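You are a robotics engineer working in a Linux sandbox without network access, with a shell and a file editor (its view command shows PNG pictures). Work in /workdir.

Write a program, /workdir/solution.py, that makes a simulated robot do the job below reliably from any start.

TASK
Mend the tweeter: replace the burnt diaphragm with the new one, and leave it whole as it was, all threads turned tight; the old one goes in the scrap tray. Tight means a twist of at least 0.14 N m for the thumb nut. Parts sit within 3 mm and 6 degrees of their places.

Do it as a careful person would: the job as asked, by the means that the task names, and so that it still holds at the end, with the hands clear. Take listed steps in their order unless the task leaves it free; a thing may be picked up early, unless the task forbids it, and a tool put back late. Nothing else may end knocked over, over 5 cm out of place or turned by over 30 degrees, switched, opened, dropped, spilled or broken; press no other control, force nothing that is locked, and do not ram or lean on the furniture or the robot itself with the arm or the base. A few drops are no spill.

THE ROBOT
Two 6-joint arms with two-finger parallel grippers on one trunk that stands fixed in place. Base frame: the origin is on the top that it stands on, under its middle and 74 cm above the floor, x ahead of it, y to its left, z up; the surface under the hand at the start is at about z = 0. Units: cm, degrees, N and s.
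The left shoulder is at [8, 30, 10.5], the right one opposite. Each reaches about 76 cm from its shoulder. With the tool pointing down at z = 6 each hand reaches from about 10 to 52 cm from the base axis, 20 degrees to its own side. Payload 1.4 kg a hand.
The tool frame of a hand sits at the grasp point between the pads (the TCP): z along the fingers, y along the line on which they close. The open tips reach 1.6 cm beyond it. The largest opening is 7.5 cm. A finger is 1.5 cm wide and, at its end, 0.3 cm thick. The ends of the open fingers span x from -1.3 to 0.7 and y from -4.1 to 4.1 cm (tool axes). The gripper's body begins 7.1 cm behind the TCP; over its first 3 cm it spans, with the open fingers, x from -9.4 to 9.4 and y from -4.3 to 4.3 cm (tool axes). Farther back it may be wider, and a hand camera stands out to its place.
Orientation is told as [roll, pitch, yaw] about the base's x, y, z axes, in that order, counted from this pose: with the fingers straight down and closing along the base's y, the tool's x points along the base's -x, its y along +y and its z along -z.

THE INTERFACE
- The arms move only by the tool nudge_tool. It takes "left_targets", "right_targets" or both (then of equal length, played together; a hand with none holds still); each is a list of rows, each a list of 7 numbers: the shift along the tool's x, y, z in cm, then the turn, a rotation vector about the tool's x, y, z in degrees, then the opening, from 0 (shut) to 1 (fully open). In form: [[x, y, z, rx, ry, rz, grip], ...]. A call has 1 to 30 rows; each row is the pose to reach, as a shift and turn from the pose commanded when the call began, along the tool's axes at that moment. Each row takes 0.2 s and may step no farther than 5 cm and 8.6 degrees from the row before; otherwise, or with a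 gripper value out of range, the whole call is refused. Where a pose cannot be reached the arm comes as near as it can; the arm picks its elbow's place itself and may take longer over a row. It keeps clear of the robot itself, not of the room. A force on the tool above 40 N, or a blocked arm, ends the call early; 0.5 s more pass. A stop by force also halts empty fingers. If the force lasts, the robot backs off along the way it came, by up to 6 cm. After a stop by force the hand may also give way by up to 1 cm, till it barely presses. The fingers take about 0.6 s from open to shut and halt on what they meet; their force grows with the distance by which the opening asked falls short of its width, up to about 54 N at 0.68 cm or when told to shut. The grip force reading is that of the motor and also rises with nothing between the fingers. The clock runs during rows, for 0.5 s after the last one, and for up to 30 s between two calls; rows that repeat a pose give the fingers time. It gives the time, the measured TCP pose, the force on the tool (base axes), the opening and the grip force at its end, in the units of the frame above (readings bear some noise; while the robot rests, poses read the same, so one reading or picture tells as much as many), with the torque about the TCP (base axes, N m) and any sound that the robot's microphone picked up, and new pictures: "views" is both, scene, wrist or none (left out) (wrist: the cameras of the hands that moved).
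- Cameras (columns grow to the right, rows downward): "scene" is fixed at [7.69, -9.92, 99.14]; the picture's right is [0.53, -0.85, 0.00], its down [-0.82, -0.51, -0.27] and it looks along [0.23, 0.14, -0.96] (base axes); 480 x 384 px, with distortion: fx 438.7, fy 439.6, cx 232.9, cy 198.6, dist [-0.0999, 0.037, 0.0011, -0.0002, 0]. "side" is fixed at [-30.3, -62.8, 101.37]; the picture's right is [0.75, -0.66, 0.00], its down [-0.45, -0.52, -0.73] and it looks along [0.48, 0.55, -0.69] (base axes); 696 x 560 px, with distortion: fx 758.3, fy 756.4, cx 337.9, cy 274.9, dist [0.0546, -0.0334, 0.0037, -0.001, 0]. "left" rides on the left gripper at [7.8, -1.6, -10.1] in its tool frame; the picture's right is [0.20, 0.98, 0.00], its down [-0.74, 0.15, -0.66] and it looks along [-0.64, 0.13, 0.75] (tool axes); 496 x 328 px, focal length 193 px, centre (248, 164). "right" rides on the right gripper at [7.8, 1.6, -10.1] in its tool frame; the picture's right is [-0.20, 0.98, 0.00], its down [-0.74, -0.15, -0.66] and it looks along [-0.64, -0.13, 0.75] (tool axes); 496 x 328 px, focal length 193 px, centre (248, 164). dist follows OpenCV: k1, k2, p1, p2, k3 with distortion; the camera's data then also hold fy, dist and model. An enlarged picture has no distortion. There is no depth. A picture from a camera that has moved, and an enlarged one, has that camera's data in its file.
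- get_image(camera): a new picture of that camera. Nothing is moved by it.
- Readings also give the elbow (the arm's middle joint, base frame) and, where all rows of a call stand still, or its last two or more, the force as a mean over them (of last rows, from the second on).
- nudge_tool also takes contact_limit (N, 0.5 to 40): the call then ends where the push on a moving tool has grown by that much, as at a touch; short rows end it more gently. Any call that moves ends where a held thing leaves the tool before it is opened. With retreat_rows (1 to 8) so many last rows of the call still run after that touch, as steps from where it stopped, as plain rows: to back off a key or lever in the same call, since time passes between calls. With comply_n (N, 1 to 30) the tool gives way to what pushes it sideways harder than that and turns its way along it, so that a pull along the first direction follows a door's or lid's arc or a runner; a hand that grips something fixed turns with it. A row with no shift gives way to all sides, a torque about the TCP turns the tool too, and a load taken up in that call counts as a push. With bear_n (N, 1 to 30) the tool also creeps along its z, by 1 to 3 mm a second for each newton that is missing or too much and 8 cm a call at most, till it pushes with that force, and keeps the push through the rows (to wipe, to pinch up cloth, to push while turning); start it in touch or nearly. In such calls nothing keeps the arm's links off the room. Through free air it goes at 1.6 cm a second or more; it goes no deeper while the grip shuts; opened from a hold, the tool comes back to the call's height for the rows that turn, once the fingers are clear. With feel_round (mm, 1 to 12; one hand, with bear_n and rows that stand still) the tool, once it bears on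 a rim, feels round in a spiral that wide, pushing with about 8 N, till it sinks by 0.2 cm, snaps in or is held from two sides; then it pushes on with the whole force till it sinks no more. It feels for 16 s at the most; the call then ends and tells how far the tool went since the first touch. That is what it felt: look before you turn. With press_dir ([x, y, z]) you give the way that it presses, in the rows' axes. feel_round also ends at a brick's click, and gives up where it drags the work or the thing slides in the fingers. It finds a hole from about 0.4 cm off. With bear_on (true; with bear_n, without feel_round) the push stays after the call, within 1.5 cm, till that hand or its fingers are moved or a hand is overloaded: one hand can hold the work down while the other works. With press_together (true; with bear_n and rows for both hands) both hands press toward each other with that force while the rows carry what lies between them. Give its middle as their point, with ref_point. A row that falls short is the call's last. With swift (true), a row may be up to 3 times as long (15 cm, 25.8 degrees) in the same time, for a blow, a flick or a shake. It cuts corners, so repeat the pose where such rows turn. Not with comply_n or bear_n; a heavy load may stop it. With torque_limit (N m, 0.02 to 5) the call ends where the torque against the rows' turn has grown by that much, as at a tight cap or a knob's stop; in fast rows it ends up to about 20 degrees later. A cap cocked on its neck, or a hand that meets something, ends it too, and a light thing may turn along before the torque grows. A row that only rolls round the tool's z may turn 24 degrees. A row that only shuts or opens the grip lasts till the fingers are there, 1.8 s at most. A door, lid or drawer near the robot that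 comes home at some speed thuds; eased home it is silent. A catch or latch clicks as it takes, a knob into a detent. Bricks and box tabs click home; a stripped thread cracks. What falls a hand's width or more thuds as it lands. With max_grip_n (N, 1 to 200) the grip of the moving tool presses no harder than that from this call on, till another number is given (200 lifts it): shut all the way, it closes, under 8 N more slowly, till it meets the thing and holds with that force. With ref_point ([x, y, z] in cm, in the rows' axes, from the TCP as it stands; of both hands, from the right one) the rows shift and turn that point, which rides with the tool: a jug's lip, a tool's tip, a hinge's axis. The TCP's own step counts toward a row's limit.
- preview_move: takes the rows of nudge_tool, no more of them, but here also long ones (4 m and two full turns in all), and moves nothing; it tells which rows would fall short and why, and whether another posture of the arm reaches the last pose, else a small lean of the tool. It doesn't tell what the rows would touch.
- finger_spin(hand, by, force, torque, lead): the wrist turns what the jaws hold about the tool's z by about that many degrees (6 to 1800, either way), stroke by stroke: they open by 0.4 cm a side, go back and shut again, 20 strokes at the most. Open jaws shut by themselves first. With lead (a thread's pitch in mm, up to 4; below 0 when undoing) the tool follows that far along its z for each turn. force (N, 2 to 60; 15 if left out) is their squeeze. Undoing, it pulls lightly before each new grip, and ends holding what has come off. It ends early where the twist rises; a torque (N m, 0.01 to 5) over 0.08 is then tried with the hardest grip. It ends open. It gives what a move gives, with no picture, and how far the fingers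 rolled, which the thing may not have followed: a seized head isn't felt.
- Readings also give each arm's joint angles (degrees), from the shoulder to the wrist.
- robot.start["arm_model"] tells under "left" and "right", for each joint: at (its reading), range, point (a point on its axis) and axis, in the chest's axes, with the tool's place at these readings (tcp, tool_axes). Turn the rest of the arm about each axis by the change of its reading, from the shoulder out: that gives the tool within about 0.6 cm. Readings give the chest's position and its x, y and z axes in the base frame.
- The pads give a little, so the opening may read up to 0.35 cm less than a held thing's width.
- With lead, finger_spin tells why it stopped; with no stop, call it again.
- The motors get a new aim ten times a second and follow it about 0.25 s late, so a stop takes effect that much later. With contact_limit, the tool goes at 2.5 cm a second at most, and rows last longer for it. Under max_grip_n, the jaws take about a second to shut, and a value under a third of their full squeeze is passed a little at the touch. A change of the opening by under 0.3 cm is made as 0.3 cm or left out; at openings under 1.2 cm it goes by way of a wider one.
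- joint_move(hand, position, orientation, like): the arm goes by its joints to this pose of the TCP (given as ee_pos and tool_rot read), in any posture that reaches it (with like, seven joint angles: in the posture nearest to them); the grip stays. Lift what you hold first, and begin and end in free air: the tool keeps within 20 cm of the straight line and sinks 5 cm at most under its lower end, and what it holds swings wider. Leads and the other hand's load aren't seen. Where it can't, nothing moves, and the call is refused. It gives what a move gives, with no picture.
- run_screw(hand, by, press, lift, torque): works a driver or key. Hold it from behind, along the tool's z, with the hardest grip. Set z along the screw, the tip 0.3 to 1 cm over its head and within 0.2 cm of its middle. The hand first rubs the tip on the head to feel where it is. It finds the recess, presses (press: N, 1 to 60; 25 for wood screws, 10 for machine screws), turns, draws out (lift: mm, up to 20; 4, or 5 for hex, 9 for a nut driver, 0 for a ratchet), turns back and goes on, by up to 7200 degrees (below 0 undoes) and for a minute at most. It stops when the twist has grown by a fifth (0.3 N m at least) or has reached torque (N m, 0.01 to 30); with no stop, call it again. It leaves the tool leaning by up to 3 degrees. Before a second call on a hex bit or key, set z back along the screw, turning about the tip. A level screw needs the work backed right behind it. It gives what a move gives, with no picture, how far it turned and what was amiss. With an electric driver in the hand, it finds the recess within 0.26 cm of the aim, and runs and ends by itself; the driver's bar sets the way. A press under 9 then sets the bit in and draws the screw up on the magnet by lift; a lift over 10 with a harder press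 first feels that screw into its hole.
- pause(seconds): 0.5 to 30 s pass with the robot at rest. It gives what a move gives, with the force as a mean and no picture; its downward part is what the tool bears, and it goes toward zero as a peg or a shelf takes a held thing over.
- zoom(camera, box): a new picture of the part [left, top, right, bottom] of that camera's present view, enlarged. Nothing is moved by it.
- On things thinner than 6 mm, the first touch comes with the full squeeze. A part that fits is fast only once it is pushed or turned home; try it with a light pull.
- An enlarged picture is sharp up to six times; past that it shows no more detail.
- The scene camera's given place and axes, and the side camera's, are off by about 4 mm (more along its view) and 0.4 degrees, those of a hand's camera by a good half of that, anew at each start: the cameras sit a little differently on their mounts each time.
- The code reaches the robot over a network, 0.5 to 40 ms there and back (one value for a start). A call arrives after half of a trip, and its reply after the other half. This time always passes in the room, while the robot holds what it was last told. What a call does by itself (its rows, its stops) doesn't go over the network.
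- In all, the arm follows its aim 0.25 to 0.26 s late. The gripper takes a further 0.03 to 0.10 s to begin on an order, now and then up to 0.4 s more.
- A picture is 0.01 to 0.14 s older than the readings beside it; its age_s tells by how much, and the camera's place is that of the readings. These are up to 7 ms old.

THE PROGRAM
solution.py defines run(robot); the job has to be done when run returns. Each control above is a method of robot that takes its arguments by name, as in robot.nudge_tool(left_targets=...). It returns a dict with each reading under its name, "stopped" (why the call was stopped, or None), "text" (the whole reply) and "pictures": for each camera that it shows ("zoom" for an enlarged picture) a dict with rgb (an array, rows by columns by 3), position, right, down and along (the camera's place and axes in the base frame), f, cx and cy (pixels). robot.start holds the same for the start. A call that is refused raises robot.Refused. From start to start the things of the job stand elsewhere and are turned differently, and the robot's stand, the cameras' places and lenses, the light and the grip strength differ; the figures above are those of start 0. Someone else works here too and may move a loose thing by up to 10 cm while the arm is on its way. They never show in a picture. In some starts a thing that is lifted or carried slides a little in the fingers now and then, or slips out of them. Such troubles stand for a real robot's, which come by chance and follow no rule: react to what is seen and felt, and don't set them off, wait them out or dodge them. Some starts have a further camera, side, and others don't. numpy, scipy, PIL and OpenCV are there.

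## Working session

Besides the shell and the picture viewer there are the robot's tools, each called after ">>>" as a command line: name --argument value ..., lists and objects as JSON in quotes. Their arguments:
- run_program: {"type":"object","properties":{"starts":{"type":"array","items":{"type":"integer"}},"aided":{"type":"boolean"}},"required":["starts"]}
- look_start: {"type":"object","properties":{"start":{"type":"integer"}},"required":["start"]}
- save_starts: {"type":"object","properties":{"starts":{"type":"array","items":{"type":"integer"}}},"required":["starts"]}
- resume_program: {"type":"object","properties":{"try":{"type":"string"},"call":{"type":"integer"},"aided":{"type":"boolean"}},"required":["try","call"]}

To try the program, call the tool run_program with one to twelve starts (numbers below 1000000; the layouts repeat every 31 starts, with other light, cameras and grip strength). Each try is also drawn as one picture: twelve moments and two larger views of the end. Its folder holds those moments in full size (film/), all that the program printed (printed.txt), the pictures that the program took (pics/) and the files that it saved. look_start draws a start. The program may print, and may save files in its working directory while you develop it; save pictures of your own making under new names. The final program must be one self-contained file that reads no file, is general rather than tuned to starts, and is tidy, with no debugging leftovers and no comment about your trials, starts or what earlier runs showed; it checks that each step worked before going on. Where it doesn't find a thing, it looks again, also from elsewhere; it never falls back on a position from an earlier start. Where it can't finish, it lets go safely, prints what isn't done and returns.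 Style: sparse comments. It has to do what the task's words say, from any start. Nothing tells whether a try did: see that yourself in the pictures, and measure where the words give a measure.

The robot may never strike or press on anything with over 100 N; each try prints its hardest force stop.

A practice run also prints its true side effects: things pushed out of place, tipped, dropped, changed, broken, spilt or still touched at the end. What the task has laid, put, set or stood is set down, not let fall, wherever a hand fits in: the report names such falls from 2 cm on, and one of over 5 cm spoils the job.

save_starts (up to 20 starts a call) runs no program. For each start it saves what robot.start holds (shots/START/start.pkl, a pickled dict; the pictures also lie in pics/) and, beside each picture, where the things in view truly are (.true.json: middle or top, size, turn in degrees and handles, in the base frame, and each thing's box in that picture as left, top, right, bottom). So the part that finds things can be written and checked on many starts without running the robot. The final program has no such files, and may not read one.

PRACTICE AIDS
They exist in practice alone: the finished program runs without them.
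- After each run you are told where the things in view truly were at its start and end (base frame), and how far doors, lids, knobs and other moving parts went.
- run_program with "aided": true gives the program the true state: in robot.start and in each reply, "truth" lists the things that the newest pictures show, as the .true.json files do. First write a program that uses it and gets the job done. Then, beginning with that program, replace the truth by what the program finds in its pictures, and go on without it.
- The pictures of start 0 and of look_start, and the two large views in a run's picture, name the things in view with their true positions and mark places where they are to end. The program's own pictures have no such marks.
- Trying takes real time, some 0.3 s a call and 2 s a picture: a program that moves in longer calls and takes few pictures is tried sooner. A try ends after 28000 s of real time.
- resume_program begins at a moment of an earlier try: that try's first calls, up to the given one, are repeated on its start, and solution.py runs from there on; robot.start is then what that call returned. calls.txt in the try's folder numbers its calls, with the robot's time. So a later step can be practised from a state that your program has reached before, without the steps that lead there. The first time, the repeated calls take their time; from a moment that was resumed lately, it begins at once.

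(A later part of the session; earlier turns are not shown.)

View /workdir/v/a.jpg

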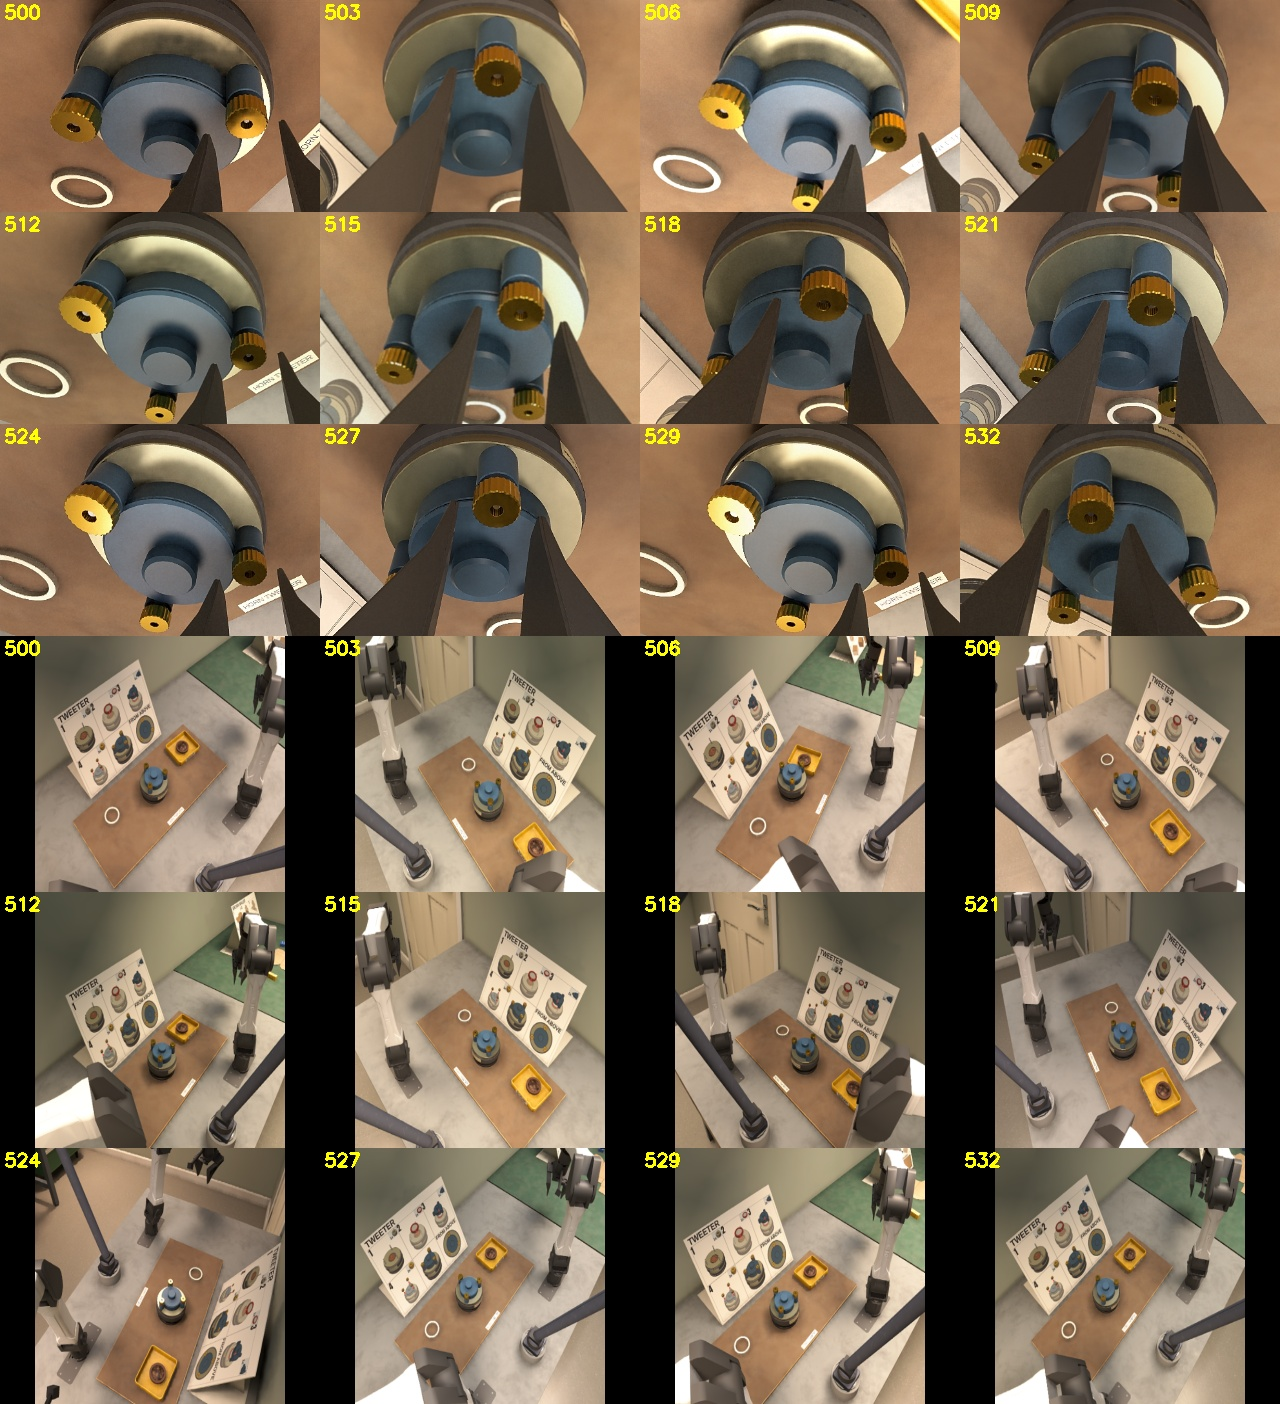

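```bash
cd /workdir && python3 - <<'E'
import glob,cv2,numpy as np,os
ims=[]
for d in sorted(glob.glob('runs/057_start*')):
    z=sorted(glob.glob(d+'/pics/*zoom*.png'),key=lambda f:int(os.path.basename(f).split('_')[0]))
    best=None
    for f in z:
        a=cv2.imread(f).astype(float)+5; b,g,r=a[...,0],a[...,1],a[...,2]
        red=((r>2.0*g)&(r>2.0*b)&(r>70)&(g<1.5*b)).mean(); blue=((b>1.15*r)).mean()
        if red>0.12 and blue<0.01: best=f
    a=cv2.resize(cv2.imread(best),(320,212)); cv2.putText(a,d[-3:],(4,18),0,.6,(0,255,255),2); ims.append(a)
cv2.imwrite('v/a.jpg',np.vstack([np.hstack(ims[i:i+4]) for i in range(0,12,4)]))
E
cat mk.sh exp/n.py; sed -n 1,64p src/dev.py | grep -n "def "
```

```text
#!/bin/bash
cd /workdir; cat src/a_geo.py src/dev.py src/b_vis.py src/c_arm.py src/d_move.py src/e_parts.py src/f_bench.py src/g_hands.py src/h_job.py exp/guard.py "$@" | grep -v '^    job = Job(robot)$' > solution.py; python3 -m py_compile solution.py
STEPS=15
FILTERS=['abs(bank)>20 and poke','rad<-.3 and way[0]>-1.5','True']
4:def log(*a):
7:def dev_call(rig,name,args):
15:def snap(view,name,*data):
25:    def __init__(s,r): s._r=r; s.start=r.start; s.Refused=r.Refused
26:    def __getattr__(s,n):
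28:        def g(**k):
31:def truth(rig,*names,cams=('scene','side')):
40:def side_shot(rig,p,r,name):
44:def checkpoint(job,tag):
47:def restore(robot,blob):
55:    def persistent_id(s,o):
61:    def persistent_load(s,n): return globals().get(n)
62:def dev_step(job):
64:def dev_start(job): pass
```

View /workdir/v/a.jpg

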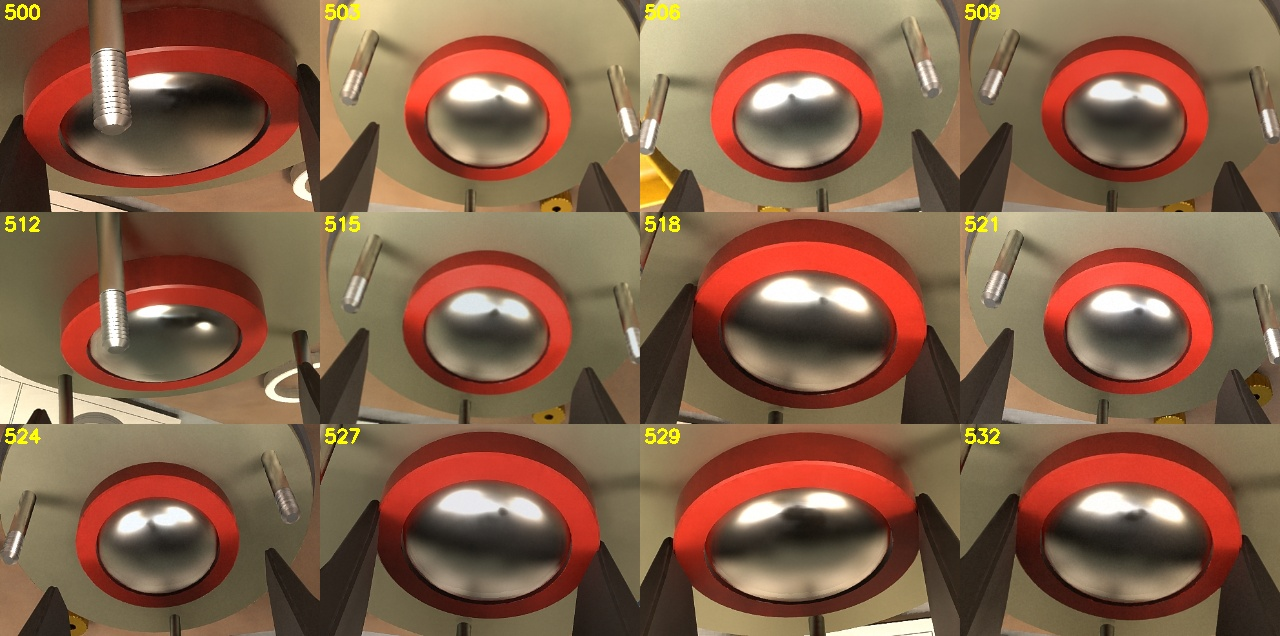

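>>> save_starts --starts '[500,518,532]'

```text
shots/500: start.pkl, pics/000_scene.true.json, pics/000_right.true.json, pics/000_left.true.json, pics/000_side.true.json
shots/518: start.pkl, pics/000_scene.true.json, pics/000_right.true.json, pics/000_left.true.json, pics/000_side.true.json
shots/532: start.pkl, pics/000_scene.true.json, pics/000_right.true.json, pics/000_left.true.json, pics/000_side.true.json
```

```bash
cd /workdir && python3 - <<'E'
import pickle,numpy as np,cv2
exec(open('sol_057.py').read())
D={}
for k in (500,518,532):
    s=pickle.load(open(f'shots/{k}/start.pkl','rb'))
    D[k]=dict(scene=np.array(s['pictures']['scene']['position']).tolist(),model=s['arm_model'],gains={n:balance(p['rgb']).tolist() for n,p in s['pictures'].items()})
src=open('sol_057.py').read()+'''

DATA=%r
class Shim:
    def __init__(s,r,start): s._r=r; s.start=start; s.Refused=r.Refused
    def __getattr__(s,n): return getattr(s._r,n)
def run(robot):
    scene=robot.get_image(camera='scene')['pictures']['scene']
    d=min(DATA.values(),key=lambda d:length(np.subtract(d['scene'],scene['position'])))
    pics={}
    for n in d['gains']:
        r=robot.get_image(camera=n); pics[n]=r['pictures'][n]
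    start=dict(robot.pause(seconds=.5)); start.update(pictures=pics,arm_model=d['model'])
    job=Job(Shim(robot,start)); job.rig.gains={n:np.array(g) for n,g in d['gains'].items()}
    job.find_tweeter(); arm=job.main; job.calibrate(arm)
    for nut in job.nuts:
        lean,low,high=job.sweep(arm,nut); y=(low+high)/2-40
        job.straddle(arm,nut,lean,(y+40,y))
        arm.settle(nut.grasp(nut.pose,y,lean),.17,1.5,pace=1)
        arm.fingers(0,max_grip_n=45); out=[]
        for k in range(32):
            path=job.arc(nut,lean,y,y+2.5,step=3); y+=2.5
            arm.follow([*path,path[-1],path[-1]]); out.append(float(arm.value('ft_torque')[2]))
        out=np.array(out); free=np.median(out[-8:])
        print(nut.name,'peak %%.2f free %%.2f net %%.2f'%%(out.min(),free,free-out.min()),' '.join('%%d'%%round(-100*v) for v in out[::2]))
        arm.fingers(nut.spread); arm.rise(1.5,1.5)
    job.retire(arm)
'''%D
open('exp/twist_full.py','w').write(src); open('solution.py','w').write(src)
E
python3 -m py_compile solution.py
```

```text
(no output)
```

>>> resume_program --try "runs/057_start518" --call 666

```text
start 518: the program ran to its end; ended at 1205 s after 144 calls; force stops 0; side effects: none; picture: runs/059_start518/film.png
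truly, at the start (base frame, cm): new diaphragm middle [19.5, 0.7, 2.1], turned -88.0 degrees; back cover middle [32.0, 7.5, 8.5], turned -90.0 degrees; thumb nut middle [28.9, 3.5, 9.6], turned -90.0 degrees; thumb nut middle [35.8, 7.5, 9.6], turned -90.0 degrees; thumb nut middle [28.9, 11.5, 9.6], turned -90.0 degrees; scrap tray top [35.2, -14.0, 1.5], turned -93.0 degrees; scrap tray middle [35.2, -14.0, 2.4], turned -93.0 degrees; tweeter magnet middle [31.2, 7.5, 5.6], turned -90.0 degrees; brown job board middle [30.7, 7.5, 1.0], turned -90.0 degrees; tweeter leaflet middle [56.0, 7.5, 13.3], turned -90.0 degrees
truly, at the end (base frame, cm): back cover middle [32.0, 7.5, 8.5], turned -90.0 degrees; thumb nut middle [28.9, 3.5, 9.6], turned 168.0 degrees; thumb nut middle [35.8, 7.5, 9.6], turned -143.0 degrees; thumb nut middle [28.8, 11.5, 9.6], turned -92.0 degrees; burnt diaphragm middle [36.1, -14.3, 2.5], turned -66.0 degrees; scrap tray top [35.2, -14.0, 1.5], turned -93.0 degrees; valve carton middle [16.2, -85.8, 1.2], turned -10.0 degrees; brown mailer left inner wall middle [4.7, -95.7, 0.2], turned to -0.0 degrees (shut 90.0, open 0.0)
truly, parts that move: brown mailer left inner wall turns from 90 (shut) to 0 (open) degrees: -0 at the start, -0 to -0 on the way, -0 at the end
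thumb nut 1 peak -0.18 free -0.04 net 0.14 18 14 10 10 5 6 7 6 6 5 7 3 4 6 2 4
thumb nut 2 peak -0.21 free -0.04 net 0.17 3 -1 14 21 20 12 12 4 6 4 8 2 7 3 5 4
thumb nut 3 peak -0.25 free -0.04 net 0.21 8 7 4 9 24 23 13 13 16 8 5 7 4 7 4 0
```

```bash
cd /workdir && python3 - <<'E'
s=open('exp/twist_full.py').read()
i=s.index("    for nut in job.nuts:\n        lean,low,high=job.sweep(arm,nut); y=")
s=s[:i]+'''    def tz(n=3): return np.mean([float(arm.value('ft_torque')[2])]+[float(job.rig.call('pause',seconds=.5)[arm.side+'_ft_torque'][2]) for _ in range(n)])
    for nut in job.nuts:
        lean,low,high=job.sweep(arm,nut); y=(low+high)/2-40
        job.straddle(arm,nut,lean,(y+40,y))
        arm.settle(nut.grasp(nut.pose,y,lean),.17,1.5,pace=1)
        arm.fingers(0,max_grip_n=45)
        arm.follow(job.arc(nut,lean,y,y+100,step=6)); y+=100
        arm.follow(job.arc(nut,lean,y,y-25,step=5)); y-=25
        out=[]
        for k in range(60):
            path=job.arc(nut,lean,y,y-2.5,step=3); y-=2.5
            arm.follow([*path,path[-1]]); out.append(tz())
            if k>6 and out[-1]-np.median(out[:6])>=GOAL: break
        print(nut.name,'free %.2f'%np.median(out[:6]),' '.join('%d'%round(100*v) for v in out[-16:]))
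        arm.fingers(nut.spread); arm.rise(1.5,1.5)
GOAL=0.14
'''
open('exp/twist2_full.py','w').write(s); open('solution.py','w').write(s)
E
python3 -m py_compile solution.py
```

```text
(no output)
```

>>> resume_program --try "runs/057_start518" --call 666

```text
start 518: the program ran to its end; ended at 1448 s after 391 calls; force stops 0; side effects: none; picture: runs/060_start518/film.png
truly, at the start (base frame, cm): new diaphragm middle [19.5, 0.7, 2.1], turned -88.0 degrees; back cover middle [32.0, 7.5, 8.5], turned -90.0 degrees; thumb nut middle [28.9, 3.5, 9.6], turned -90.0 degrees; thumb nut middle [35.8, 7.5, 9.6], turned -90.0 degrees; thumb nut middle [28.9, 11.5, 9.6], turned -90.0 degrees; scrap tray top [35.2, -14.0, 1.5], turned -93.0 degrees; scrap tray middle [35.2, -14.0, 2.4], turned -93.0 degrees; tweeter magnet middle [31.2, 7.5, 5.6], turned -90.0 degrees; brown job board middle [30.7, 7.5, 1.0], turned -90.0 degrees; tweeter leaflet middle [56.0, 7.5, 13.3], turned -90.0 degrees
truly, at the end (base frame, cm): back cover middle [32.1, 7.5, 8.5], turned -91.0 degrees; thumb nut middle [28.8, 3.6, 9.6], turned 112.0 degrees; thumb nut middle [35.8, 7.5, 9.6], turned 132.0 degrees; thumb nut middle [29.0, 11.6, 9.6], turned -153.0 degrees; burnt diaphragm middle [36.1, -14.3, 2.5], turned -66.0 degrees; scrap tray top [35.2, -14.0, 1.5], turned -93.0 degrees; tweeter magnet middle [31.2, 7.5, 5.6], turned -91.0 degrees; brown job board middle [30.7, 7.5, 1.0], turned -90.0 degrees; scrap tray middle [35.2, -14.0, 2.4], turned -93.0 degrees; tweeter leaflet middle [56.0, 7.5, 13.3], turned -90.0 degrees; valve carton middle [16.2, -85.8, 1.2], turned -10.0 degrees; brown mailer left inner wall middle [4.7, -95.7, 0.2],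 turned to -0.0 degrees (shut 90.0, open 0.0)
truly, parts that move: brown mailer left inner wall turns from 90 (shut) to 0 (open) degrees: -0 at the start, -0 to -0 on the way, -0 at the end
thumb nut 1 free 0.02 5 6 5 4 2 8 9 10 11 12 14 15 16 15 15 18
thumb nut 2 free 0.03 2 4 4 6 3 8 5 8 8 11 11 11 13 14 16 17
thumb nut 3 free 0.04 3 5 5 8 7 7 8 9 10 10 12 12 17 17 16 19
```

```bash
cd /workdir && python3 - <<'E'
s=open('exp/twist_full.py').read()
i=s.index("    for nut in job.nuts:\n        lean,low,high=job.sweep(arm,nut); y=")
head=s[:i]+'''    def tz(n=3): return np.mean([float(arm.value('ft_torque')[2])]+[float(job.rig.call('pause',seconds=.5)[arm.side+'_ft_torque'][2]) for _ in range(n)])
'''
open('exp/twist_head.py','w').write(head)
s=head+'''    for nut,GOAL in zip(job.nuts,(.25,.35,.5)):
        lean,low,high=job.sweep(arm,nut); y=high-100
        job.straddle(arm,nut,lean,(y+40,y))
        arm.settle(nut.grasp(nut.pose,y,lean),.17,1.5,pace=1)
        arm.fingers(0,max_grip_n=45)
        arm.follow(job.arc(nut,lean,y,y+100,step=6)); y+=100
        arm.follow(job.arc(nut,lean,y,y-25,step=5)); y-=25
        out=[]; ys=[]
        for k in range(40):
            path=job.arc(nut,lean,y,y-5,step=3); y-=5
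            arm.follow([*path,path[-1]]); t=job.rig.state['text']; out.append(tz(2)); ys.append(wrap(yaw_of(arm.pose)-y))
            if 'crack' in t: print('CRACK',out[-1])
            if k>3 and out[-1]-np.median(out[:3])>=GOAL: break
        print(nut.name,' '.join('%d'%round(100*v) for v in out),'lag',np.round(ys[::4],1),'F',arm.value('force'),'gap',arm.gap)
        arm.fingers(nut.spread); arm.rise(1.5,1.5)
'''
open('solution.py','w').write(s)
E
python3 -m py_compile solution.py; python3 -c "
import json
d=json.load(open('/workdir/shots/518/pics/000_scene.true.json'))
x=d if isinstance(d,list) else list(d.values())[0]
print(str([t for t in x if 'nut' in str(t)][:1])[:600])"
```

```text
Traceback (most recent call last):
  File "<string>", line 5, in <module>
    print(str([t for t in x if 'nut' in str(t)][:1])[:600])
                          ^
TypeError: 'float' object is not iterable
```

>>> resume_program --try "runs/057_start518" --call 666

```text
start 518: the program ran to its end; ended at 1370 s after 297 calls; force stops 0; side effects: none; picture: runs/061_start518/film.png
truly, at the start (base frame, cm): new diaphragm middle [19.5, 0.7, 2.1], turned -88.0 degrees; back cover middle [32.0, 7.5, 8.5], turned -90.0 degrees; thumb nut middle [28.9, 3.5, 9.6], turned -90.0 degrees; thumb nut middle [35.8, 7.5, 9.6], turned -90.0 degrees; thumb nut middle [28.9, 11.5, 9.6], turned -90.0 degrees; scrap tray top [35.2, -14.0, 1.5], turned -93.0 degrees; scrap tray middle [35.2, -14.0, 2.4], turned -93.0 degrees; tweeter magnet middle [31.2, 7.5, 5.6], turned -90.0 degrees; brown job board middle [30.7, 7.5, 1.0], turned -90.0 degrees; tweeter leaflet middle [56.0, 7.5, 13.3], turned -90.0 degrees
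truly, at the end (base frame, cm): back cover middle [32.1, 7.5, 8.5], turned -92.0 degrees; thumb nut middle [28.8, 3.6, 9.6], turned 82.0 degrees; thumb nut middle [35.8, 7.3, 9.6], turned 120.0 degrees; thumb nut middle [29.1, 11.6, 9.6], turned -179.0 degrees; burnt diaphragm middle [36.1, -14.3, 2.5], turned -66.0 degrees; scrap tray top [35.2, -14.0, 1.5], turned -93.0 degrees; tweeter magnet middle [31.2, 7.5, 5.6], turned -92.0 degrees; brown job board middle [30.7, 7.5, 1.0], turned -90.0 degrees; scrap tray middle [35.2, -14.0, 2.4], turned -93.0 degrees; tweeter leaflet middle [56.0, 7.5, 13.3], turned -90.0 degrees; valve carton middle [16.2, -85.8, 1.2], turned -10.0 degrees; brown mailer left inner wall middle [4.7, -95.7, 0.2], turned to -0.0 degrees (shut 90.0, open 0.0)
truly, parts that move: brown mailer left inner wall turns from 90 (shut) to 0 (open) degrees: -0 at the start, -0 to -0 on the way, -0 at the end
thumb nut 1 0 2 2 2 2 0 5 2 0 2 4 6 7 8 11 14 16 21 23 26 29 lag [-0.  -0.1  0.   0.5  1.   1.8] F [-0.3 -1.8 -0.4] gap 1.77
thumb nut 2 5 6 5 4 4 4 6 7 7 10 12 14 17 17 26 27 31 32 38 41 lag [0.2 0.4 1.1 1.4 2. ] F [-1.4  2.  -3.4] gap 1.82
thumb nut 3 1 2 3 5 3 3 5 7 12 13 12 21 22 28 30 34 36 39 34 28 24 19 13 3 8 25 37 37 32 27 23 17 8 1 8 31 40 36 34 28 lag [0.3 0.4 0.7 1.7 2.2 1.5 0.7 1.8 0.9 2.2] F [-1.7  3.2  1.3] gap 1.9
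```

```bash
cd /workdir && python3 -c "
import json
d=json.load(open('/workdir/shots/518/pics/000_scene.true.json'))
print({k:(str(v)[:60]) for k,v in d.items()})
for v in d.values():
    if isinstance(v,list): print([t for t in v if 'nut' in str(t)][:1])
"; sed -n 31,39p src/dev.py
```

```text
{'time_s': '0.0', 'things': "[{'name': 'new diaphragm', 'centre': [19.5, 0.7, 2.1], 'size"}
[{'name': 'thumb nut', 'centre': [28.9, 3.5, 9.6], 'size': [1.8, 1.8, 1.4], 'yaw': -90.0, 'tilt': 0, 'foot_top_z': [8.9, 10.3], 'box': [251, 236, 261, 246]}]
def truth(rig,*names,cams=('scene','side')):
    out=[]
    for c in cams:
        if c not in rig.lenses: continue
        for t in rig.robot.get_image(camera=c).get('truth',[]):
            if 'centre' in t and any(n in t['name'] for n in names):
                x=(t['name'],t['centre'],t['yaw'],t['tilt'])
                if x not in out: out.append(x)
    log('TRUTH',out); return out
```

```bash
cd /workdir && cat >> exp/twist_head.py <<'E'
    def ty(nut):
        th=robot.get_image(camera=arm.side)['truth']; p=nut.pose[:2,3]
        c=[t for t in th if t['name']=='thumb nut' and length(np.subtract(t['centre'][:2],p))<2.5]
        m=[t['yaw'] for t in th if t['name']=='tweeter magnet']
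        return wrap(c[0]['yaw']-(m[0]+90 if m else 0)) if c else np.nan
E
python3 - <<'E'
s=open('/workdir/exp/twist_head.py').read()+'''    for nut in job.nuts:
        lean,low,high=job.sweep(arm,nut); y=high-90
        job.straddle(arm,nut,lean,(y+40,y))
        arm.settle(nut.grasp(nut.pose,y,lean),.17,1.5,pace=1)
        a0=ty(nut); arm.fingers(0,max_grip_n=45)
        print(nut.name,'left at',a0,'gripped',ty(nut),'%.2f'%tz())
        for d,n in ((5,14),(-5,26),(5,14),(-5,26)):
            out=[]
            for k in range(n):
                path=job.arc(nut,lean,y,y+d,step=3); y+=d
                arm.follow([*path,path[-1]]); out.append((wrap(ty(nut)-a0),tz(2)))
                if d<0 and out[-1][1]>.32: break
            print('  ',' '.join('%.0f:%d'%(a,round(100*v)) for a,v in out))
        arm.fingers(nut.spread); print('   released',wrap(ty(nut)-a0)); job.rig.call('pause',seconds=20); print('   later',wrap(ty(nut)-a0)); arm.rise(1.5,1.5)
'''
open('/workdir/solution.py','w').write(s)
E
python3 -m py_compile solution.py
```

```text
(no output)
```

>>> resume_program --try "runs/057_start518" --call 666 --aided true

```text
start 518: the program ran to its end; ended at 1767 s after 813 calls; force stops 0; side effects: none; picture: runs/062_start518/film.png
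truly, at the start (base frame, cm): new diaphragm middle [19.5, 0.7, 2.1], turned -88.0 degrees; back cover middle [32.0, 7.5, 8.5], turned -90.0 degrees; thumb nut middle [28.9, 3.5, 9.6], turned -90.0 degrees; thumb nut middle [35.8, 7.5, 9.6], turned -90.0 degrees; thumb nut middle [28.9, 11.5, 9.6], turned -90.0 degrees; scrap tray top [35.2, -14.0, 1.5], turned -93.0 degrees; scrap tray middle [35.2, -14.0, 2.4], turned -93.0 degrees; tweeter magnet middle [31.2, 7.5, 5.6], turned -90.0 degrees; brown job board middle [30.7, 7.5, 1.0], turned -90.0 degrees; tweeter leaflet middle [56.0, 7.5, 13.3], turned -90.0 degrees
truly, at the end (base frame, cm): back cover middle [32.0, 7.4, 8.5], turned -91.0 degrees; thumb nut middle [28.8, 3.5, 9.6], turned 97.0 degrees; thumb nut middle [35.8, 7.3, 9.6], turned 118.0 degrees; thumb nut middle [28.9, 11.4, 9.6], turned -173.0 degrees; burnt diaphragm middle [36.1, -14.3, 2.5], turned -66.0 degrees; scrap tray top [35.2, -14.1, 1.5], turned -93.0 degrees; tweeter magnet middle [31.2, 7.4, 5.6], turned -91.0 degrees; brown job board middle [30.7, 7.5, 1.0], turned -90.0 degrees; scrap tray middle [35.2, -14.1, 2.4], turned -93.0 degrees; tweeter leaflet middle [56.0, 7.5, 13.3], turned -90.0 degrees; valve carton middle [16.2, -85.8, 1.2], turned -10.0 degrees; brown mailer left inner wall middle [4.7, -95.7, 0.2], turned to -0.0 degrees (shut 90.0, open 0.0)
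truly, parts that move: brown mailer left inner wall turns from 90 (shut) to 0 (open) degrees: -0 at the start, -0 to -0 on the way, -0 at the end
thumb nut 1 left at 134.0 gripped 134.0 -0.00
   2:-16 7:-12 12:-10 17:-9 22:-4 27:-8 32:-3 37:-2 42:-1 46:-1 51:0 56:-2 61:-4 66:-3
   62:3 57:4 52:5 46:3 41:4 36:7 31:3 26:7 22:8 17:10 12:12 8:14 3:18 -1:21 -4:21 -4:15 -5:14 -5:4 -5:4 -5:15 -7:23 -11:30 -15:34
   -16:-7 -15:-23 -10:-26 -5:-18 0:-20 5:-16 9:-9 15:-9 20:-8 25:-8 31:-6 36:-6 41:-6 46:-5
   43:3 38:4 33:4 28:3 24:8 19:6 15:9 11:14 6:15 2:18 -2:22 -6:26 -11:30 -15:34
   released -15.0
   later -15.0
thumb nut 2 left at -157.0 gripped -157.0 -0.02
   3:-17 9:-15 14:-10 20:-12 26:-6 31:-5 37:-3 42:-4 47:-5 53:-5 57:-4 63:-4 68:-3 73:-2
   69:0 64:3 59:4 54:3 49:3 44:3 39:5 34:4 30:8 25:9 20:11 15:11 11:15 7:18 2:23 -2:24 -6:24 -10:34
   -11:-12 -10:-26 -5:-21 0:-18 5:-16 10:-14 16:-12 21:-7 26:-7 32:-5 37:-4 42:-4 48:-6 53:-4
   49:0 44:1 39:4 34:5 29:7 25:8 20:9 15:14 11:12 6:15 2:20 -2:25 -6:27 -10:30 -14:33
   released -15.0
   later -15.0
thumb nut 3 left at 108.0 gripped 108.0 -0.01
   1:-19 6:-16 11:-15 16:-11 21:-7 26:-6 31:-7 37:-5 42:-4 47:-7 52:-4 58:-3 62:-4 68:-4
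   63:4 59:2 54:3 49:2 43:1 39:4 34:7 30:7 25:10 20:11 16:13 12:17 7:18 3:26 -2:26 -6:29 -10:35
   -10:-7 -10:-21 -6:-23 -1:-21 4:-18 9:-16 15:-12 20:-7 25:-7 31:-5 36:-4 42:-3 47:-2 52:-6
   48:5 43:4 38:2 34:7 29:6 24:8 20:11 15:15 11:14 7:19 3:23 -1:24 -5:30 -9:33
   released -10.0
   later -10.0
```

```bash
cd /workdir
sed -n 1,30p src/dev.py; cat exp/guard.py; grep -n "SNUG\|TIGHT\|HARD_GRIP" src/h_job.py; grep -h "torque_limit': 0.25\|torque_limit=0.25" runs/056_start44[0-9]/log.txt | head -3 | cut -c1-260; tail -22 src/h_job.py
```

```text
import pickle, time, os
np.set_printoptions(precision=2, suppress=True, linewidth=220)
_LOG=[None]; _N=[0]; _T=[0.0]; _C=[0]
def log(*a):
    if _LOG[0] is None: _LOG[0]=open('log.txt','a')
    print('[%d %.0fs]'%(_C[0],_T[0]),*[('%.2f'%x if isinstance(x,(float,np.floating)) else x) for x in a],file=_LOG[0],flush=True)
def dev_call(rig,name,args):
    o=rig.state; _T[0]=o['time']
    sd=args.get('hand') or ('left' if 'left_targets' in args else 'right')
    known=('time','left_ee','left_tool','left_force','left_ft','left_finger','left_grip','left_joint a','left_elbow','right_ee','right_tool','right_force','right_ft','right_finger','right_grip','right_joint a','right_elbow','chest','left joints allow','right joints allow')
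    extra=[l for l in o['text'].split('\n') if not l.startswith(known)]
    a={k:v for k,v in args.items() if k not in ('views','hand') and 'targets' not in k}
    r=args.get(sd+'_targets')
    log('    .',name[:6],sd[0],'' if r is None else '%d>%s'%(len(r),np.array(r[-1])),a or '','p',np.array(o[sd+'_ee_pos']),np.array(o[sd+'_tool_rot']),'F',o[sd+'_force'],'Tz',o[sd+'_ft_torque'][2],'gap',o[sd+'_finger_gap'],o[sd+'_gripper_force'],'q',o[sd+'_joint angles'][4],o[sd+'_joint angles'][6],o['stopped'] or '',' | '.join(extra))
def snap(view,name,*data):
    im=view.rgb[:,:,::-1].copy(); im[(cv2.morphologyEx(view.hidden,cv2.MORPH_GRADIENT,np.ones((2,2)))>0)]=(255,0,255)
    L=getattr(view,'last',None)
    if L:
        for p,g in zip(L['uv'],L['good']): cv2.circle(im,tuple(int(x) for x in np.clip(p,-1e4,1e4)*16),14,(0,255,0) if g else (0,0,255),-1,cv2.LINE_AA,4)
    _N[0]+=1; fn='s%03d_%s'%(_N[0],name); cv2.imwrite(fn+'.jpg',im)
    if data:
        d=dict(view.__dict__); d.pop('image'); pickle.dump((d,data),open(fn+'.pkl','wb'))
    return fn
class Counted:
    def __init__(s,r): s._r=r; s.start=r.start; s.Refused=r.Refused
    def __getattr__(s,n):
        f=getattr(s._r,n)
        def g(**k):
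            _C[0]+=1; return f(**k)
        return g
_run=run
def run(robot):
    try: _run(robot)
    except Exception as e:
        import traceback; log('R CRASH',traceback.format_exc()); print('CRASH',repr(e)[:80])
5:SNUG, TIGHT = 0.15, 0.25  # N m
6:LIGHT_GRIP, HARD_GRIP = 22, 45
61:            squeeze = nut.force if stroke else HARD_GRIP
88:                stopped = arm.follow(path, [0], swift=True, torque_limit=SNUG, max_grip_n=LIGHT_GRIP)
91:                arm.fingers(0, max_grip_n=HARD_GRIP)
92:                stopped = arm.follow(self.arc(nut, lean, high, max(low, high - 75), step=3), torque_limit=TIGHT)
    return True


def run(robot):
    job = Job(robot)
    job = restore(robot, BLOB) if 'BLOB' in globals() else Job(Counted(robot))  #DEV
    dev_start(job)  #DEV
    for arm in job.arms:
        attempt(arm.find_fingertips)
    troubles = 0
    for _ in range(130):
        dev_step(job)  #DEV
        if not attempt(job.advance):
            troubles += 1
            attempt(job.back_off)
        if job.inspected or troubles > 20:
            break
    attempt(job.release)
    for arm in job.arms:
        attempt(job.retire, arm)
    undone = job.left_undone()
    print('Not done: ' + '; '.join(undone) if undone else 'The tweeter is mended.')grep: runs/056_start44[0-9]/log.txt: No such file or directory
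```

```bash
cd /workdir && for d in runs/05[56]_start*; do grep -h "'torque_limit': 0.25" $d/log.txt | python3 -c "
import sys,re
o=[]
for l in sys.stdin:
    m=re.search(r'Tz (\S+) gap (\S+) (\S+) q \S+ \S+ (.*)',l); o.append('%s%s'%(m.group(3)[:2],'' if 'torque' in m.group(4) else '!'))
print('$d'[-3:],' '.join(o),end=' | ')"; done; echo; d=$(ls -d runs/056_start* | head -1); grep -h -B2 -A1 "'torque_limit': 0.25" $d/log.txt | head -8 | cut -c1-330
```

```text
440 42 41 40 41 40 42 | 443 38 44 40 38 43 39 | 446 42 41 35 42 40 34 | 449 38 39 46 37 37 40 | 451 44 44 36 45 40 37 | 454  | 457  | 459 42 42 | 462 36 40 41 42 41 41 | 463 40 41 40 36 35 40 | 466 41 36 44 40 37 45 | 469 42 42 42 41 42 42 | 454 43 45 42 42 42 43 | 457 41 43 43 40 42 37 | 459 44 44 42 40 44 42 | 472 47 39 40 40 38 40 | 475 37 34 39 36 34 36 | 478 42 41 41 44 40 42 | 481 36 41 35 35 40 41 | 484 40 40 39 40 40 35 | 487 44 42 35 41 40 35 | 491 39 39 41 39 38 40 | 494 40 40 35 35 40 34 | 495 36 34 39 36 34 35 | 
[439 746s]     . nudge_ l 1>[-0.02 -0.07 -0.2   0.14  0.03  0.27  0.43] {'contact_limit': 18} p [40.7   7.53 11.05] [-0.5 -8.5 43.7] F [-5.0, 2.7, -2.0] Tz 0.02 gap 3.22 0.10 q 79.90 73.90  
[440 748s]     . nudge_ l 2>[0. 0. 0. 0. 0. 0. 0.] {'max_grip_n': 45} p [40.64  7.51 11.12] [-0.4 -8.3 43.7] F [-0.3, -1.0, 0.8] Tz 0.01 gap 1.85 42.90 q 80.10 73.80  left_mean force: [-0.34, 0.39, -0.18] | right_mean force: [-0.09, -0.08, 0.35]
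[441 750s]     . nudge_ l 26>[-0.15  0.2   0.07 13.14  0.35 74.66  0.  ] {'torque_limit': 0.25} p [40.61  7.49 11.11] [-0.7 -8.2 38. ] F [0.4, 0.0, 0.4] Tz -0.04 gap 1.85 43.60 q 79.10 68.10 stopped in row 4 (left hand): the torque grew by the amount asked; the commanded pose is now the measured one stopped in row 4 (left hand):
[441 750s] R screw thumb nut 1 False -5.87 -0.04 1.85 8.91 stopped in row 4 (left hand): the torque grew by the amount 
--
[537 933s]     . nudge_ l 11>[  -0.4    -0.16    0.    -28.8    -0.3  -158.7     0.43] {'swift': True} p [33.72 11.36 10.85] [ 1.1 -8.7 78.2] F [0.6, -0.4, -0.6] Tz 0.00 gap 3.22 0.10 q 78.40 109.30  
[538 934s]     . nudge_ l 2>[0. 0. 0. 0. 0. 0. 0.] {'max_grip_n': 45} p [33.72 11.31 10.84] [ 1.1 -8.7 78.3] F [1.3, 0.0, 1.1] Tz -0.01 gap 1.89 45.10 q 78.30 109.40  left_mean force: [0.42, 0.01, 0.08] | right_mean force: [0.52, -0.83, 0.61]
[539 935s]     . nudge_ l 26>[-0.16  0.16 -0.01 13.35  0.09 74.52  0.  ] {'torque_limit': 0.25} p [33.77 11.41 10.84] [ 1.1 -8.5 74.8] F [-0.6, -0.1, -0.1] Tz -0.08 gap 1.89 45.40 q 77.80 105.60 stopped in row 3 (left hand): the torque grew by the amount asked; the commanded pose is now the measured one stopped in row 3 (left ha
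```

```bash
cd /workdir && sed -n 76,106p src/h_job.py && python3 - <<'E'
exec(open('ed.py').read())
sub('h_job','''SNUG, TIGHT = 0.15, 0.25  # N m
LIGHT_GRIP, HARD_GRIP = 22, 45''','''SNUG, FIRM, TIGHT = 0.15, 0.21, 0.26  # N m
LIGHT_GRIP, HARD_GRIP = 22, 54''')
sub('c_arm','''    def look(self, points=None, at_load=False):''','''    def twist(self):
        """The torque about the vertical that the hand bears at rest."""
        return np.mean([self.rig.call('pause', seconds=0.5)[f'{self.side}_ft_torque'][2] for _ in range(3)])

    def look(self, points=None, at_load=False):''')
cut('h_job','    def screw_down(self, nut, running):','    def tighten(self, nut):','''    def run_down(self, arm, nut, lean, high, low):
        """One quick stroke with a light grip; whether the nut resisted."""
        drop = min(PITCH * (high - low) / 360, nut.pose[2, 3] - self.home(nut)[2, 3])
        path = self.arc(nut, lean, high, low, -0.1, -drop)
        path[:1] = [raised(path[0], 0.1)] * 2
        stopped = arm.follow(path, [0], swift=True, torque_limit=SNUG, max_grip_n=LIGHT_GRIP)
        nut.pose = raised(nut.pose, -drop)
        return 'torque' in (stopped or '')

    def wind_up(self, arm, nut, lean, high, low):
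        """Turn the nut in small steps till it is tight or the fingers slip; whether it took a firm twist."""
        steps = [self.arc(nut, lean, yaw, yaw - 5, step=3) for yaw in np.arange(high, max(low + 4, high - 110), -5)]
        arm.follow(steps[0])
        idle, most = arm.twist(), 0.0
        arm.fingers(0, max_grip_n=HARD_GRIP)
        for path in steps[1:]:
            arm.follow(path)
            twist = arm.twist() - idle
            most = max(most, twist)
            log('R twist', nut.name, idle, twist, arm.gap, float(arm.value('gripper_force')))  #DEV
            if most > TIGHT or (most > FIRM and twist < most - 0.06):
                break
        return most > FIRM

    def screw_down(self, nut, running):
        """Quick strokes while the nut runs, then a slow one to the full twist."""
        arm = self.main
        lean, low, high = self.sweep(arm, nut)
        self.straddle(arm, nut, lean, ((low + high) / 2, high))
        for _ in range(int(3600 / (high - low)) + 4):
            arm.settle(nut.grasp(nut.pose, high, lean), 0.17, 1.5, pace=1)
            resisted = (self.run_down if running else self.wind_up)(arm, nut, lean, high, low)
            log('R screw', nut.name, running, resisted)  #DEV
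            self.expect_grip(arm, nut)
            self.swing_back(arm, nut, lean, high)
            if resisted and not running:
                arm.rise(1.5, 1.5)
                return True
            running = not resisted
        arm.rise(1.5, 1.5)
        return False

''')
E
cat ed.py; sed -n 96,130p src/h_job.py
cat > exp/twist.py <<'E'

_release=Job.release
def release(job):
    _release(job); arm=job.main; robot=job.rig.robot; job.wake(arm)
    def things(): return robot.get_image(camera=arm.side)['truth']
    def ty(nut):
        th=things(); p=nut.pose[:2,3]
        c=[t for t in th if t['name']=='thumb nut' and length(np.subtract(t['centre'][:2],p))<2.5]
        m=[t['yaw'] for t in th if t['name']=='tweeter magnet']
        return wrap(c[0]['yaw']-(m[0]+90 if m else 0)) if c else np.nan
    res=[]
    for nut in job.nuts:
        lean,low,high=job.sweep(arm,nut); y=high-90
        job.straddle(arm,nut,lean,(y+40,y))
        if nut is job.nuts[0]: res.append(str([(t['centre'][:2],t['yaw']) for t in things() if t['name']=='tweeter magnet']))
        arm.settle(nut.grasp(nut.pose,y,lean),.17,1.5,pace=1)
        a0=ty(nut); arm.fingers(0,max_grip_n=54)
        arm.follow(job.arc(nut,lean,y,y+85,step=4)); y+=85; out=[]
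        for k in range(24):
            arm.follow(job.arc(nut,lean,y,y-7,step=3)); y-=7
            out.append((wrap(ty(nut)-a0),arm.twist()))
            if out[-1][0]<=0: break
        o=np.array(out); log('R curve',' '.join('%.0f:%d'%(a,round(100*v)) for a,v in out))
        free=np.median(o[1:4,1]); o=o[np.argsort(o[:,0])]; net=o[:,1]-free
        res.append('%.2f(%.2f) +%.0f'%(np.interp(0,o[:,0],net),free,o[net>=.14,0].max() if (net>=.14).any() else -99))
        arm.fingers(nut.spread); arm.rise(1.5,1.5)
    print('TWIST',' | '.join(res))
Job.release=release
E
./mk.sh && timeout 560 python3 mock.py 0 2>&1 | tail -3; rm -f s[0-9][0-9][0-9]_*.jpg s[0-9][0-9][0-9]_*.pkl log.txt cp_s_*.pkl
```

```text
    def screw_down(self, nut, running):
        """Quick strokes while the nut runs, then a slow one to the full twist."""
        arm = self.main
        lean, low, high = self.sweep(arm, nut)
        self.straddle(arm, nut, lean, ((low + high) / 2, high))
        for _ in range(int(3600 / (high - low)) + 4):
            arm.settle(nut.grasp(nut.pose, high, lean), 0.17, 1.5, pace=1)
            if running:
                drop = min(PITCH * (high - low) / 360, nut.pose[2, 3] - self.home(nut)[2, 3])
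                path = self.arc(nut, lean, high, low, -0.1, -drop)
                path[:1] = [raised(path[0], 0.1)] * 2
                stopped = arm.follow(path, [0], swift=True, torque_limit=SNUG, max_grip_n=LIGHT_GRIP)
                nut.pose = raised(nut.pose, -drop)
            else:
                arm.fingers(0, max_grip_n=HARD_GRIP)
                stopped = arm.follow(self.arc(nut, lean, high, max(low, high - 75), step=3), torque_limit=TIGHT)
            log('R screw', nut.name, running, yaw_of(arm.pose) - high, arm.value('ft_torque')[2], arm.gap, nut.pose[2, 3], (stopped or '')[:60])  #DEV
            self.expect_grip(arm, nut)
            self.swing_back(arm, nut, lean, high)
            resisted = 'torque' in (stopped or '')
            if resisted and not running:
                arm.rise(1.5, 1.5)
                return True
            running = not resisted
        arm.rise(1.5, 1.5)
        return False

    def tighten(self, nut):
        firm = self.screw_down(nut, running=not nut.tightened)
        nut.pose = self.home(nut)
def sub(fn, a, b, n=1):
    fn='/workdir/src/'+fn+'.py'
    s=open(fn).read(); assert s.count(a)>=1, (fn,a[:60]); assert n==0 or s.count(a)==n,(fn,a[:60],s.count(a)); open(fn,'w').write(s.replace(a,b))
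def cut(fn, a, b, new):
    fn='/workdir/src/'+fn+'.py'
    s=open(fn).read(); i=s.index(a); j=s.index(b,i) if b else len(s); open(fn,'w').write(s[:i]+new+s[j:])
            log('R twist', nut.name, idle, twist, arm.gap, float(arm.value('gripper_force')))  #DEV
            if most > TIGHT or (most > FIRM and twist < most - 0.06):
                break
        return most > FIRM

    def screw_down(self, nut, running):
        """Quick strokes while the nut runs, then a slow one to the full twist."""
        arm = self.main
        lean, low, high = self.sweep(arm, nut)
        self.straddle(arm, nut, lean, ((low + high) / 2, high))
        for _ in range(int(3600 / (high - low)) + 4):
            arm.settle(nut.grasp(nut.pose, high, lean), 0.17, 1.5, pace=1)
            resisted = (self.run_down if running else self.wind_up)(arm, nut, lean, high, low)
            log('R screw', nut.name, running, resisted)  #DEV
            self.expect_grip(arm, nut)
            self.swing_back(arm, nut, lean, high)
            if resisted and not running:
                arm.rise(1.5, 1.5)
                return True
            running = not resisted
        arm.rise(1.5, 1.5)
        return False

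    def tighten(self, nut):
        firm = self.screw_down(nut, running=not nut.tightened)
        nut.pose = self.home(nut)
        if not (firm and self.sits(self.main, nut)):
            self.unscrew(nut)
            raise Trouble(f'the {nut.name} did not run down true')
        nut.tightened += 1

    def put_aside(self, part):
        if part in self.nuts and part.mounted:
            self.unscrew(part)
        elif part is self.cover and upturned(part.pose):
0 the thumb nut 1 did not run down true; the thumb nut 1 did not run down true; the thumb nut 1 did not run down true; the thumb nut 1 did not run down true; the thumb nut 1 did not run down true; the thumb nut 1 did not run down true; the thumb nut 1 did not run down true; the thumb nut 1 did not run down true; the thumb nut 1 did not run down true; the thumb nut 1 did not run down true; the thumb nut 1 did not run down true; the thumb nut 1 did not run down true; the thumb nut 1 did not run down true; the thumb nut 1 did not run down true; the thumb nut 1 did not run down true; the thumb nut 1 did not run down true; the thumb nut 1 did not run down true; the thumb nut 1 did not run down true; the thumb nut 1 did not run down true; the thumb nut 1 did not run down true; the thumb nut 1 did not run down true; Not done: the thumb nut 1 is not tight; the thumb ;    short 0 t 8335 cpu 169 l10 r10 l10 l10 l10 l10 l10 l10 l10 l10 l10 l10 l10 l10 l10 l10 l10 l10 l10 l10 l10 l10 l10 l10 l10 ['[ -6.45 -11.5    1.2 ]'] [['-112.00', '77.00']]
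```

```bash
cd /workdir && grep -n "torque" mock.py | cut -c1-220
```

```text
35:        return dict(s.st,stopped='torque' if 'torque_limit' in k else None)
```

```bash
cd /workdir && sed -n 1,45p mock.py | cut -c1-200
```

```text
"""ideal-kinematics smoke test of the job logic: python3 mock.py starts..."""
exec(open('off.py').read())
import json,re
LOG=[]
def log(*a): LOG.append(' '.join('%.2f'%x if isinstance(x,(float,np.floating)) else str(x) for x in a))
snap=lambda *a:''; dev_call=lambda *a:None; dev_step=lambda j:None; Counted=lambda r:r
def truths(k):
    tr={}
    for c in ('scene','side','left','right'):
        for t in json.load(open(f'shots/{k}/pics/000_{c}.true.json'))['things']:
            if 'centre' in t: tr[t['name']]=t
    return tr
class Mock:
    Refused=KeyError
    def __init__(s,k):
        s.start=pickle.load(open(f'shots/{k}/start.pkl','rb')); s.st=dict(s.start); s.tr=truths(k); s.worst=9; s.short=0; s.t=0
    def pause(s,**k): return dict(s.st,stopped=None)
    def nudge_tool(s,views,**k):
        sd='left' if 'left_targets' in k else 'right'; rows=np.array(k[sd+'_targets']); job=s.job; arm=job.arms[sd=='right']
        P=[np.eye(4)]+[pose(r[:3],turn(r[3:6])) for r in rows]; d=np.array([between(a,b) for a,b in zip(P,P[1:])]); m=3 if k.get('swift') else 1; s.t+=.5+.2*len(rows)
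        assert len(rows)<=30 and np.linalg.norm(d[:,:3],axis=1).max()<=5*m and np.linalg.norm(d[:,3:6],axis=1).max()<=8.6*m,np.abs(d).max(0)
        T=arm.read@pose(rows[-1,:3],turn(rows[-1,3:6]))
        if 'bear_n' in k:
            P=T@arm.load.held; up=P[2,3]>6
            goal=job.home(arm.load)[2,3]+.5*(arm.load in job.nuts) if up else arm.load.standing(P,BOARD_Z)[2,3]
            T=raised(T,goal-P[2,3])
        q=arm.chain.solve(T)
        if q is None or arm.chain.slack(q)<-.5: s.short+=1; log('SHORT',T[:3,3],q); q=arm.joints if q is None else q
        R=T[:3,:3]@downward(0).T
        s.st[sd+'_tool_rot']=np.degrees([np.arctan2(R[2,1],R[2,2]),-np.arcsin(R[2,0]),np.arctan2(R[1,0],R[0,0])])
        s.st[sd+'_ee_pos']=T[:3,3]-arm.bias; j=np.zeros(7); j[Chain.USED]=q; s.st[sd+'_joint angles']=j
        g=rows[-1,6]*OPEN
        if g==0: g=arm.load.width if arm.load else min((p for p in job.parts if p.pose is not None),key=lambda p:length(apply(p.pose,[0,0,p.grip])-T[:3,3])).width
        s.st[sd+'_finger_gap']=g
        return dict(s.st,stopped='torque' if 'torque_limit' in k else None)
Arm.find_fingertips=lambda s:True
class MJob(Job):
    def __init__(s,r): Job0.__init__(s,r); r.job=s; s.r=r; s.hook=getattr(r,'hook',None)
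    def find_tweeter(s):
        next(s.surveys()); t=s.r.tr['tweeter magnet']; s.tweeter=upright([*t['centre'][:2],0]); s.located=True; s.main=s.nearest(s.tweeter[:3,3])[0]
        for p in s.parts:
            if p.mounted: p.pose=s.home(p)
        c=s.tweeter[:2,3]; s.bare=(np.abs(GRID[...,0]-c[0]+.5)<13.7)&(np.abs(GRID[...,1]-c[1])<31.7); s.far_edge=c[0]+13.2
        s.rule_out(np.r_[c+[1,22.5]],4); s.rule_out(np.r_[c+[2,20]],4); s.rule_out(np.array(s.r.tr['new diaphragm']['centre']),3.6); s.rule_out(c,7); s.rule_out(np.array(s.r.tr['scrap tray']['centre']
    def map_board(s,e): pass
```

```bash
cd /workdir && sed -i "s/^        s.st\[sd+'_finger_gap'\]=g$/        s.st[sd+'_finger_gap']=g; s.st[sd+'_ft_torque']=[0,0,.3*(g<2.2)]/" mock.py && timeout 560 python3 mock.py 0 2>&1 | tail -3 | cut -c1-250; rm -f s[0-9][0-9][0-9]_*.jpg s[0-9][0-9][0-9]_*.pkl log.txt cp_s_*.pkl; ./mk.sh exp/twist.py
```

```text
0 The tweeter is mended.;    short 0 t 379 cpu 38 l10 r10 l10 l10 l10 l10 r10 ['[ -6.45 -11.5    1.2 ]'] [['-112.00', '77.00']]
```

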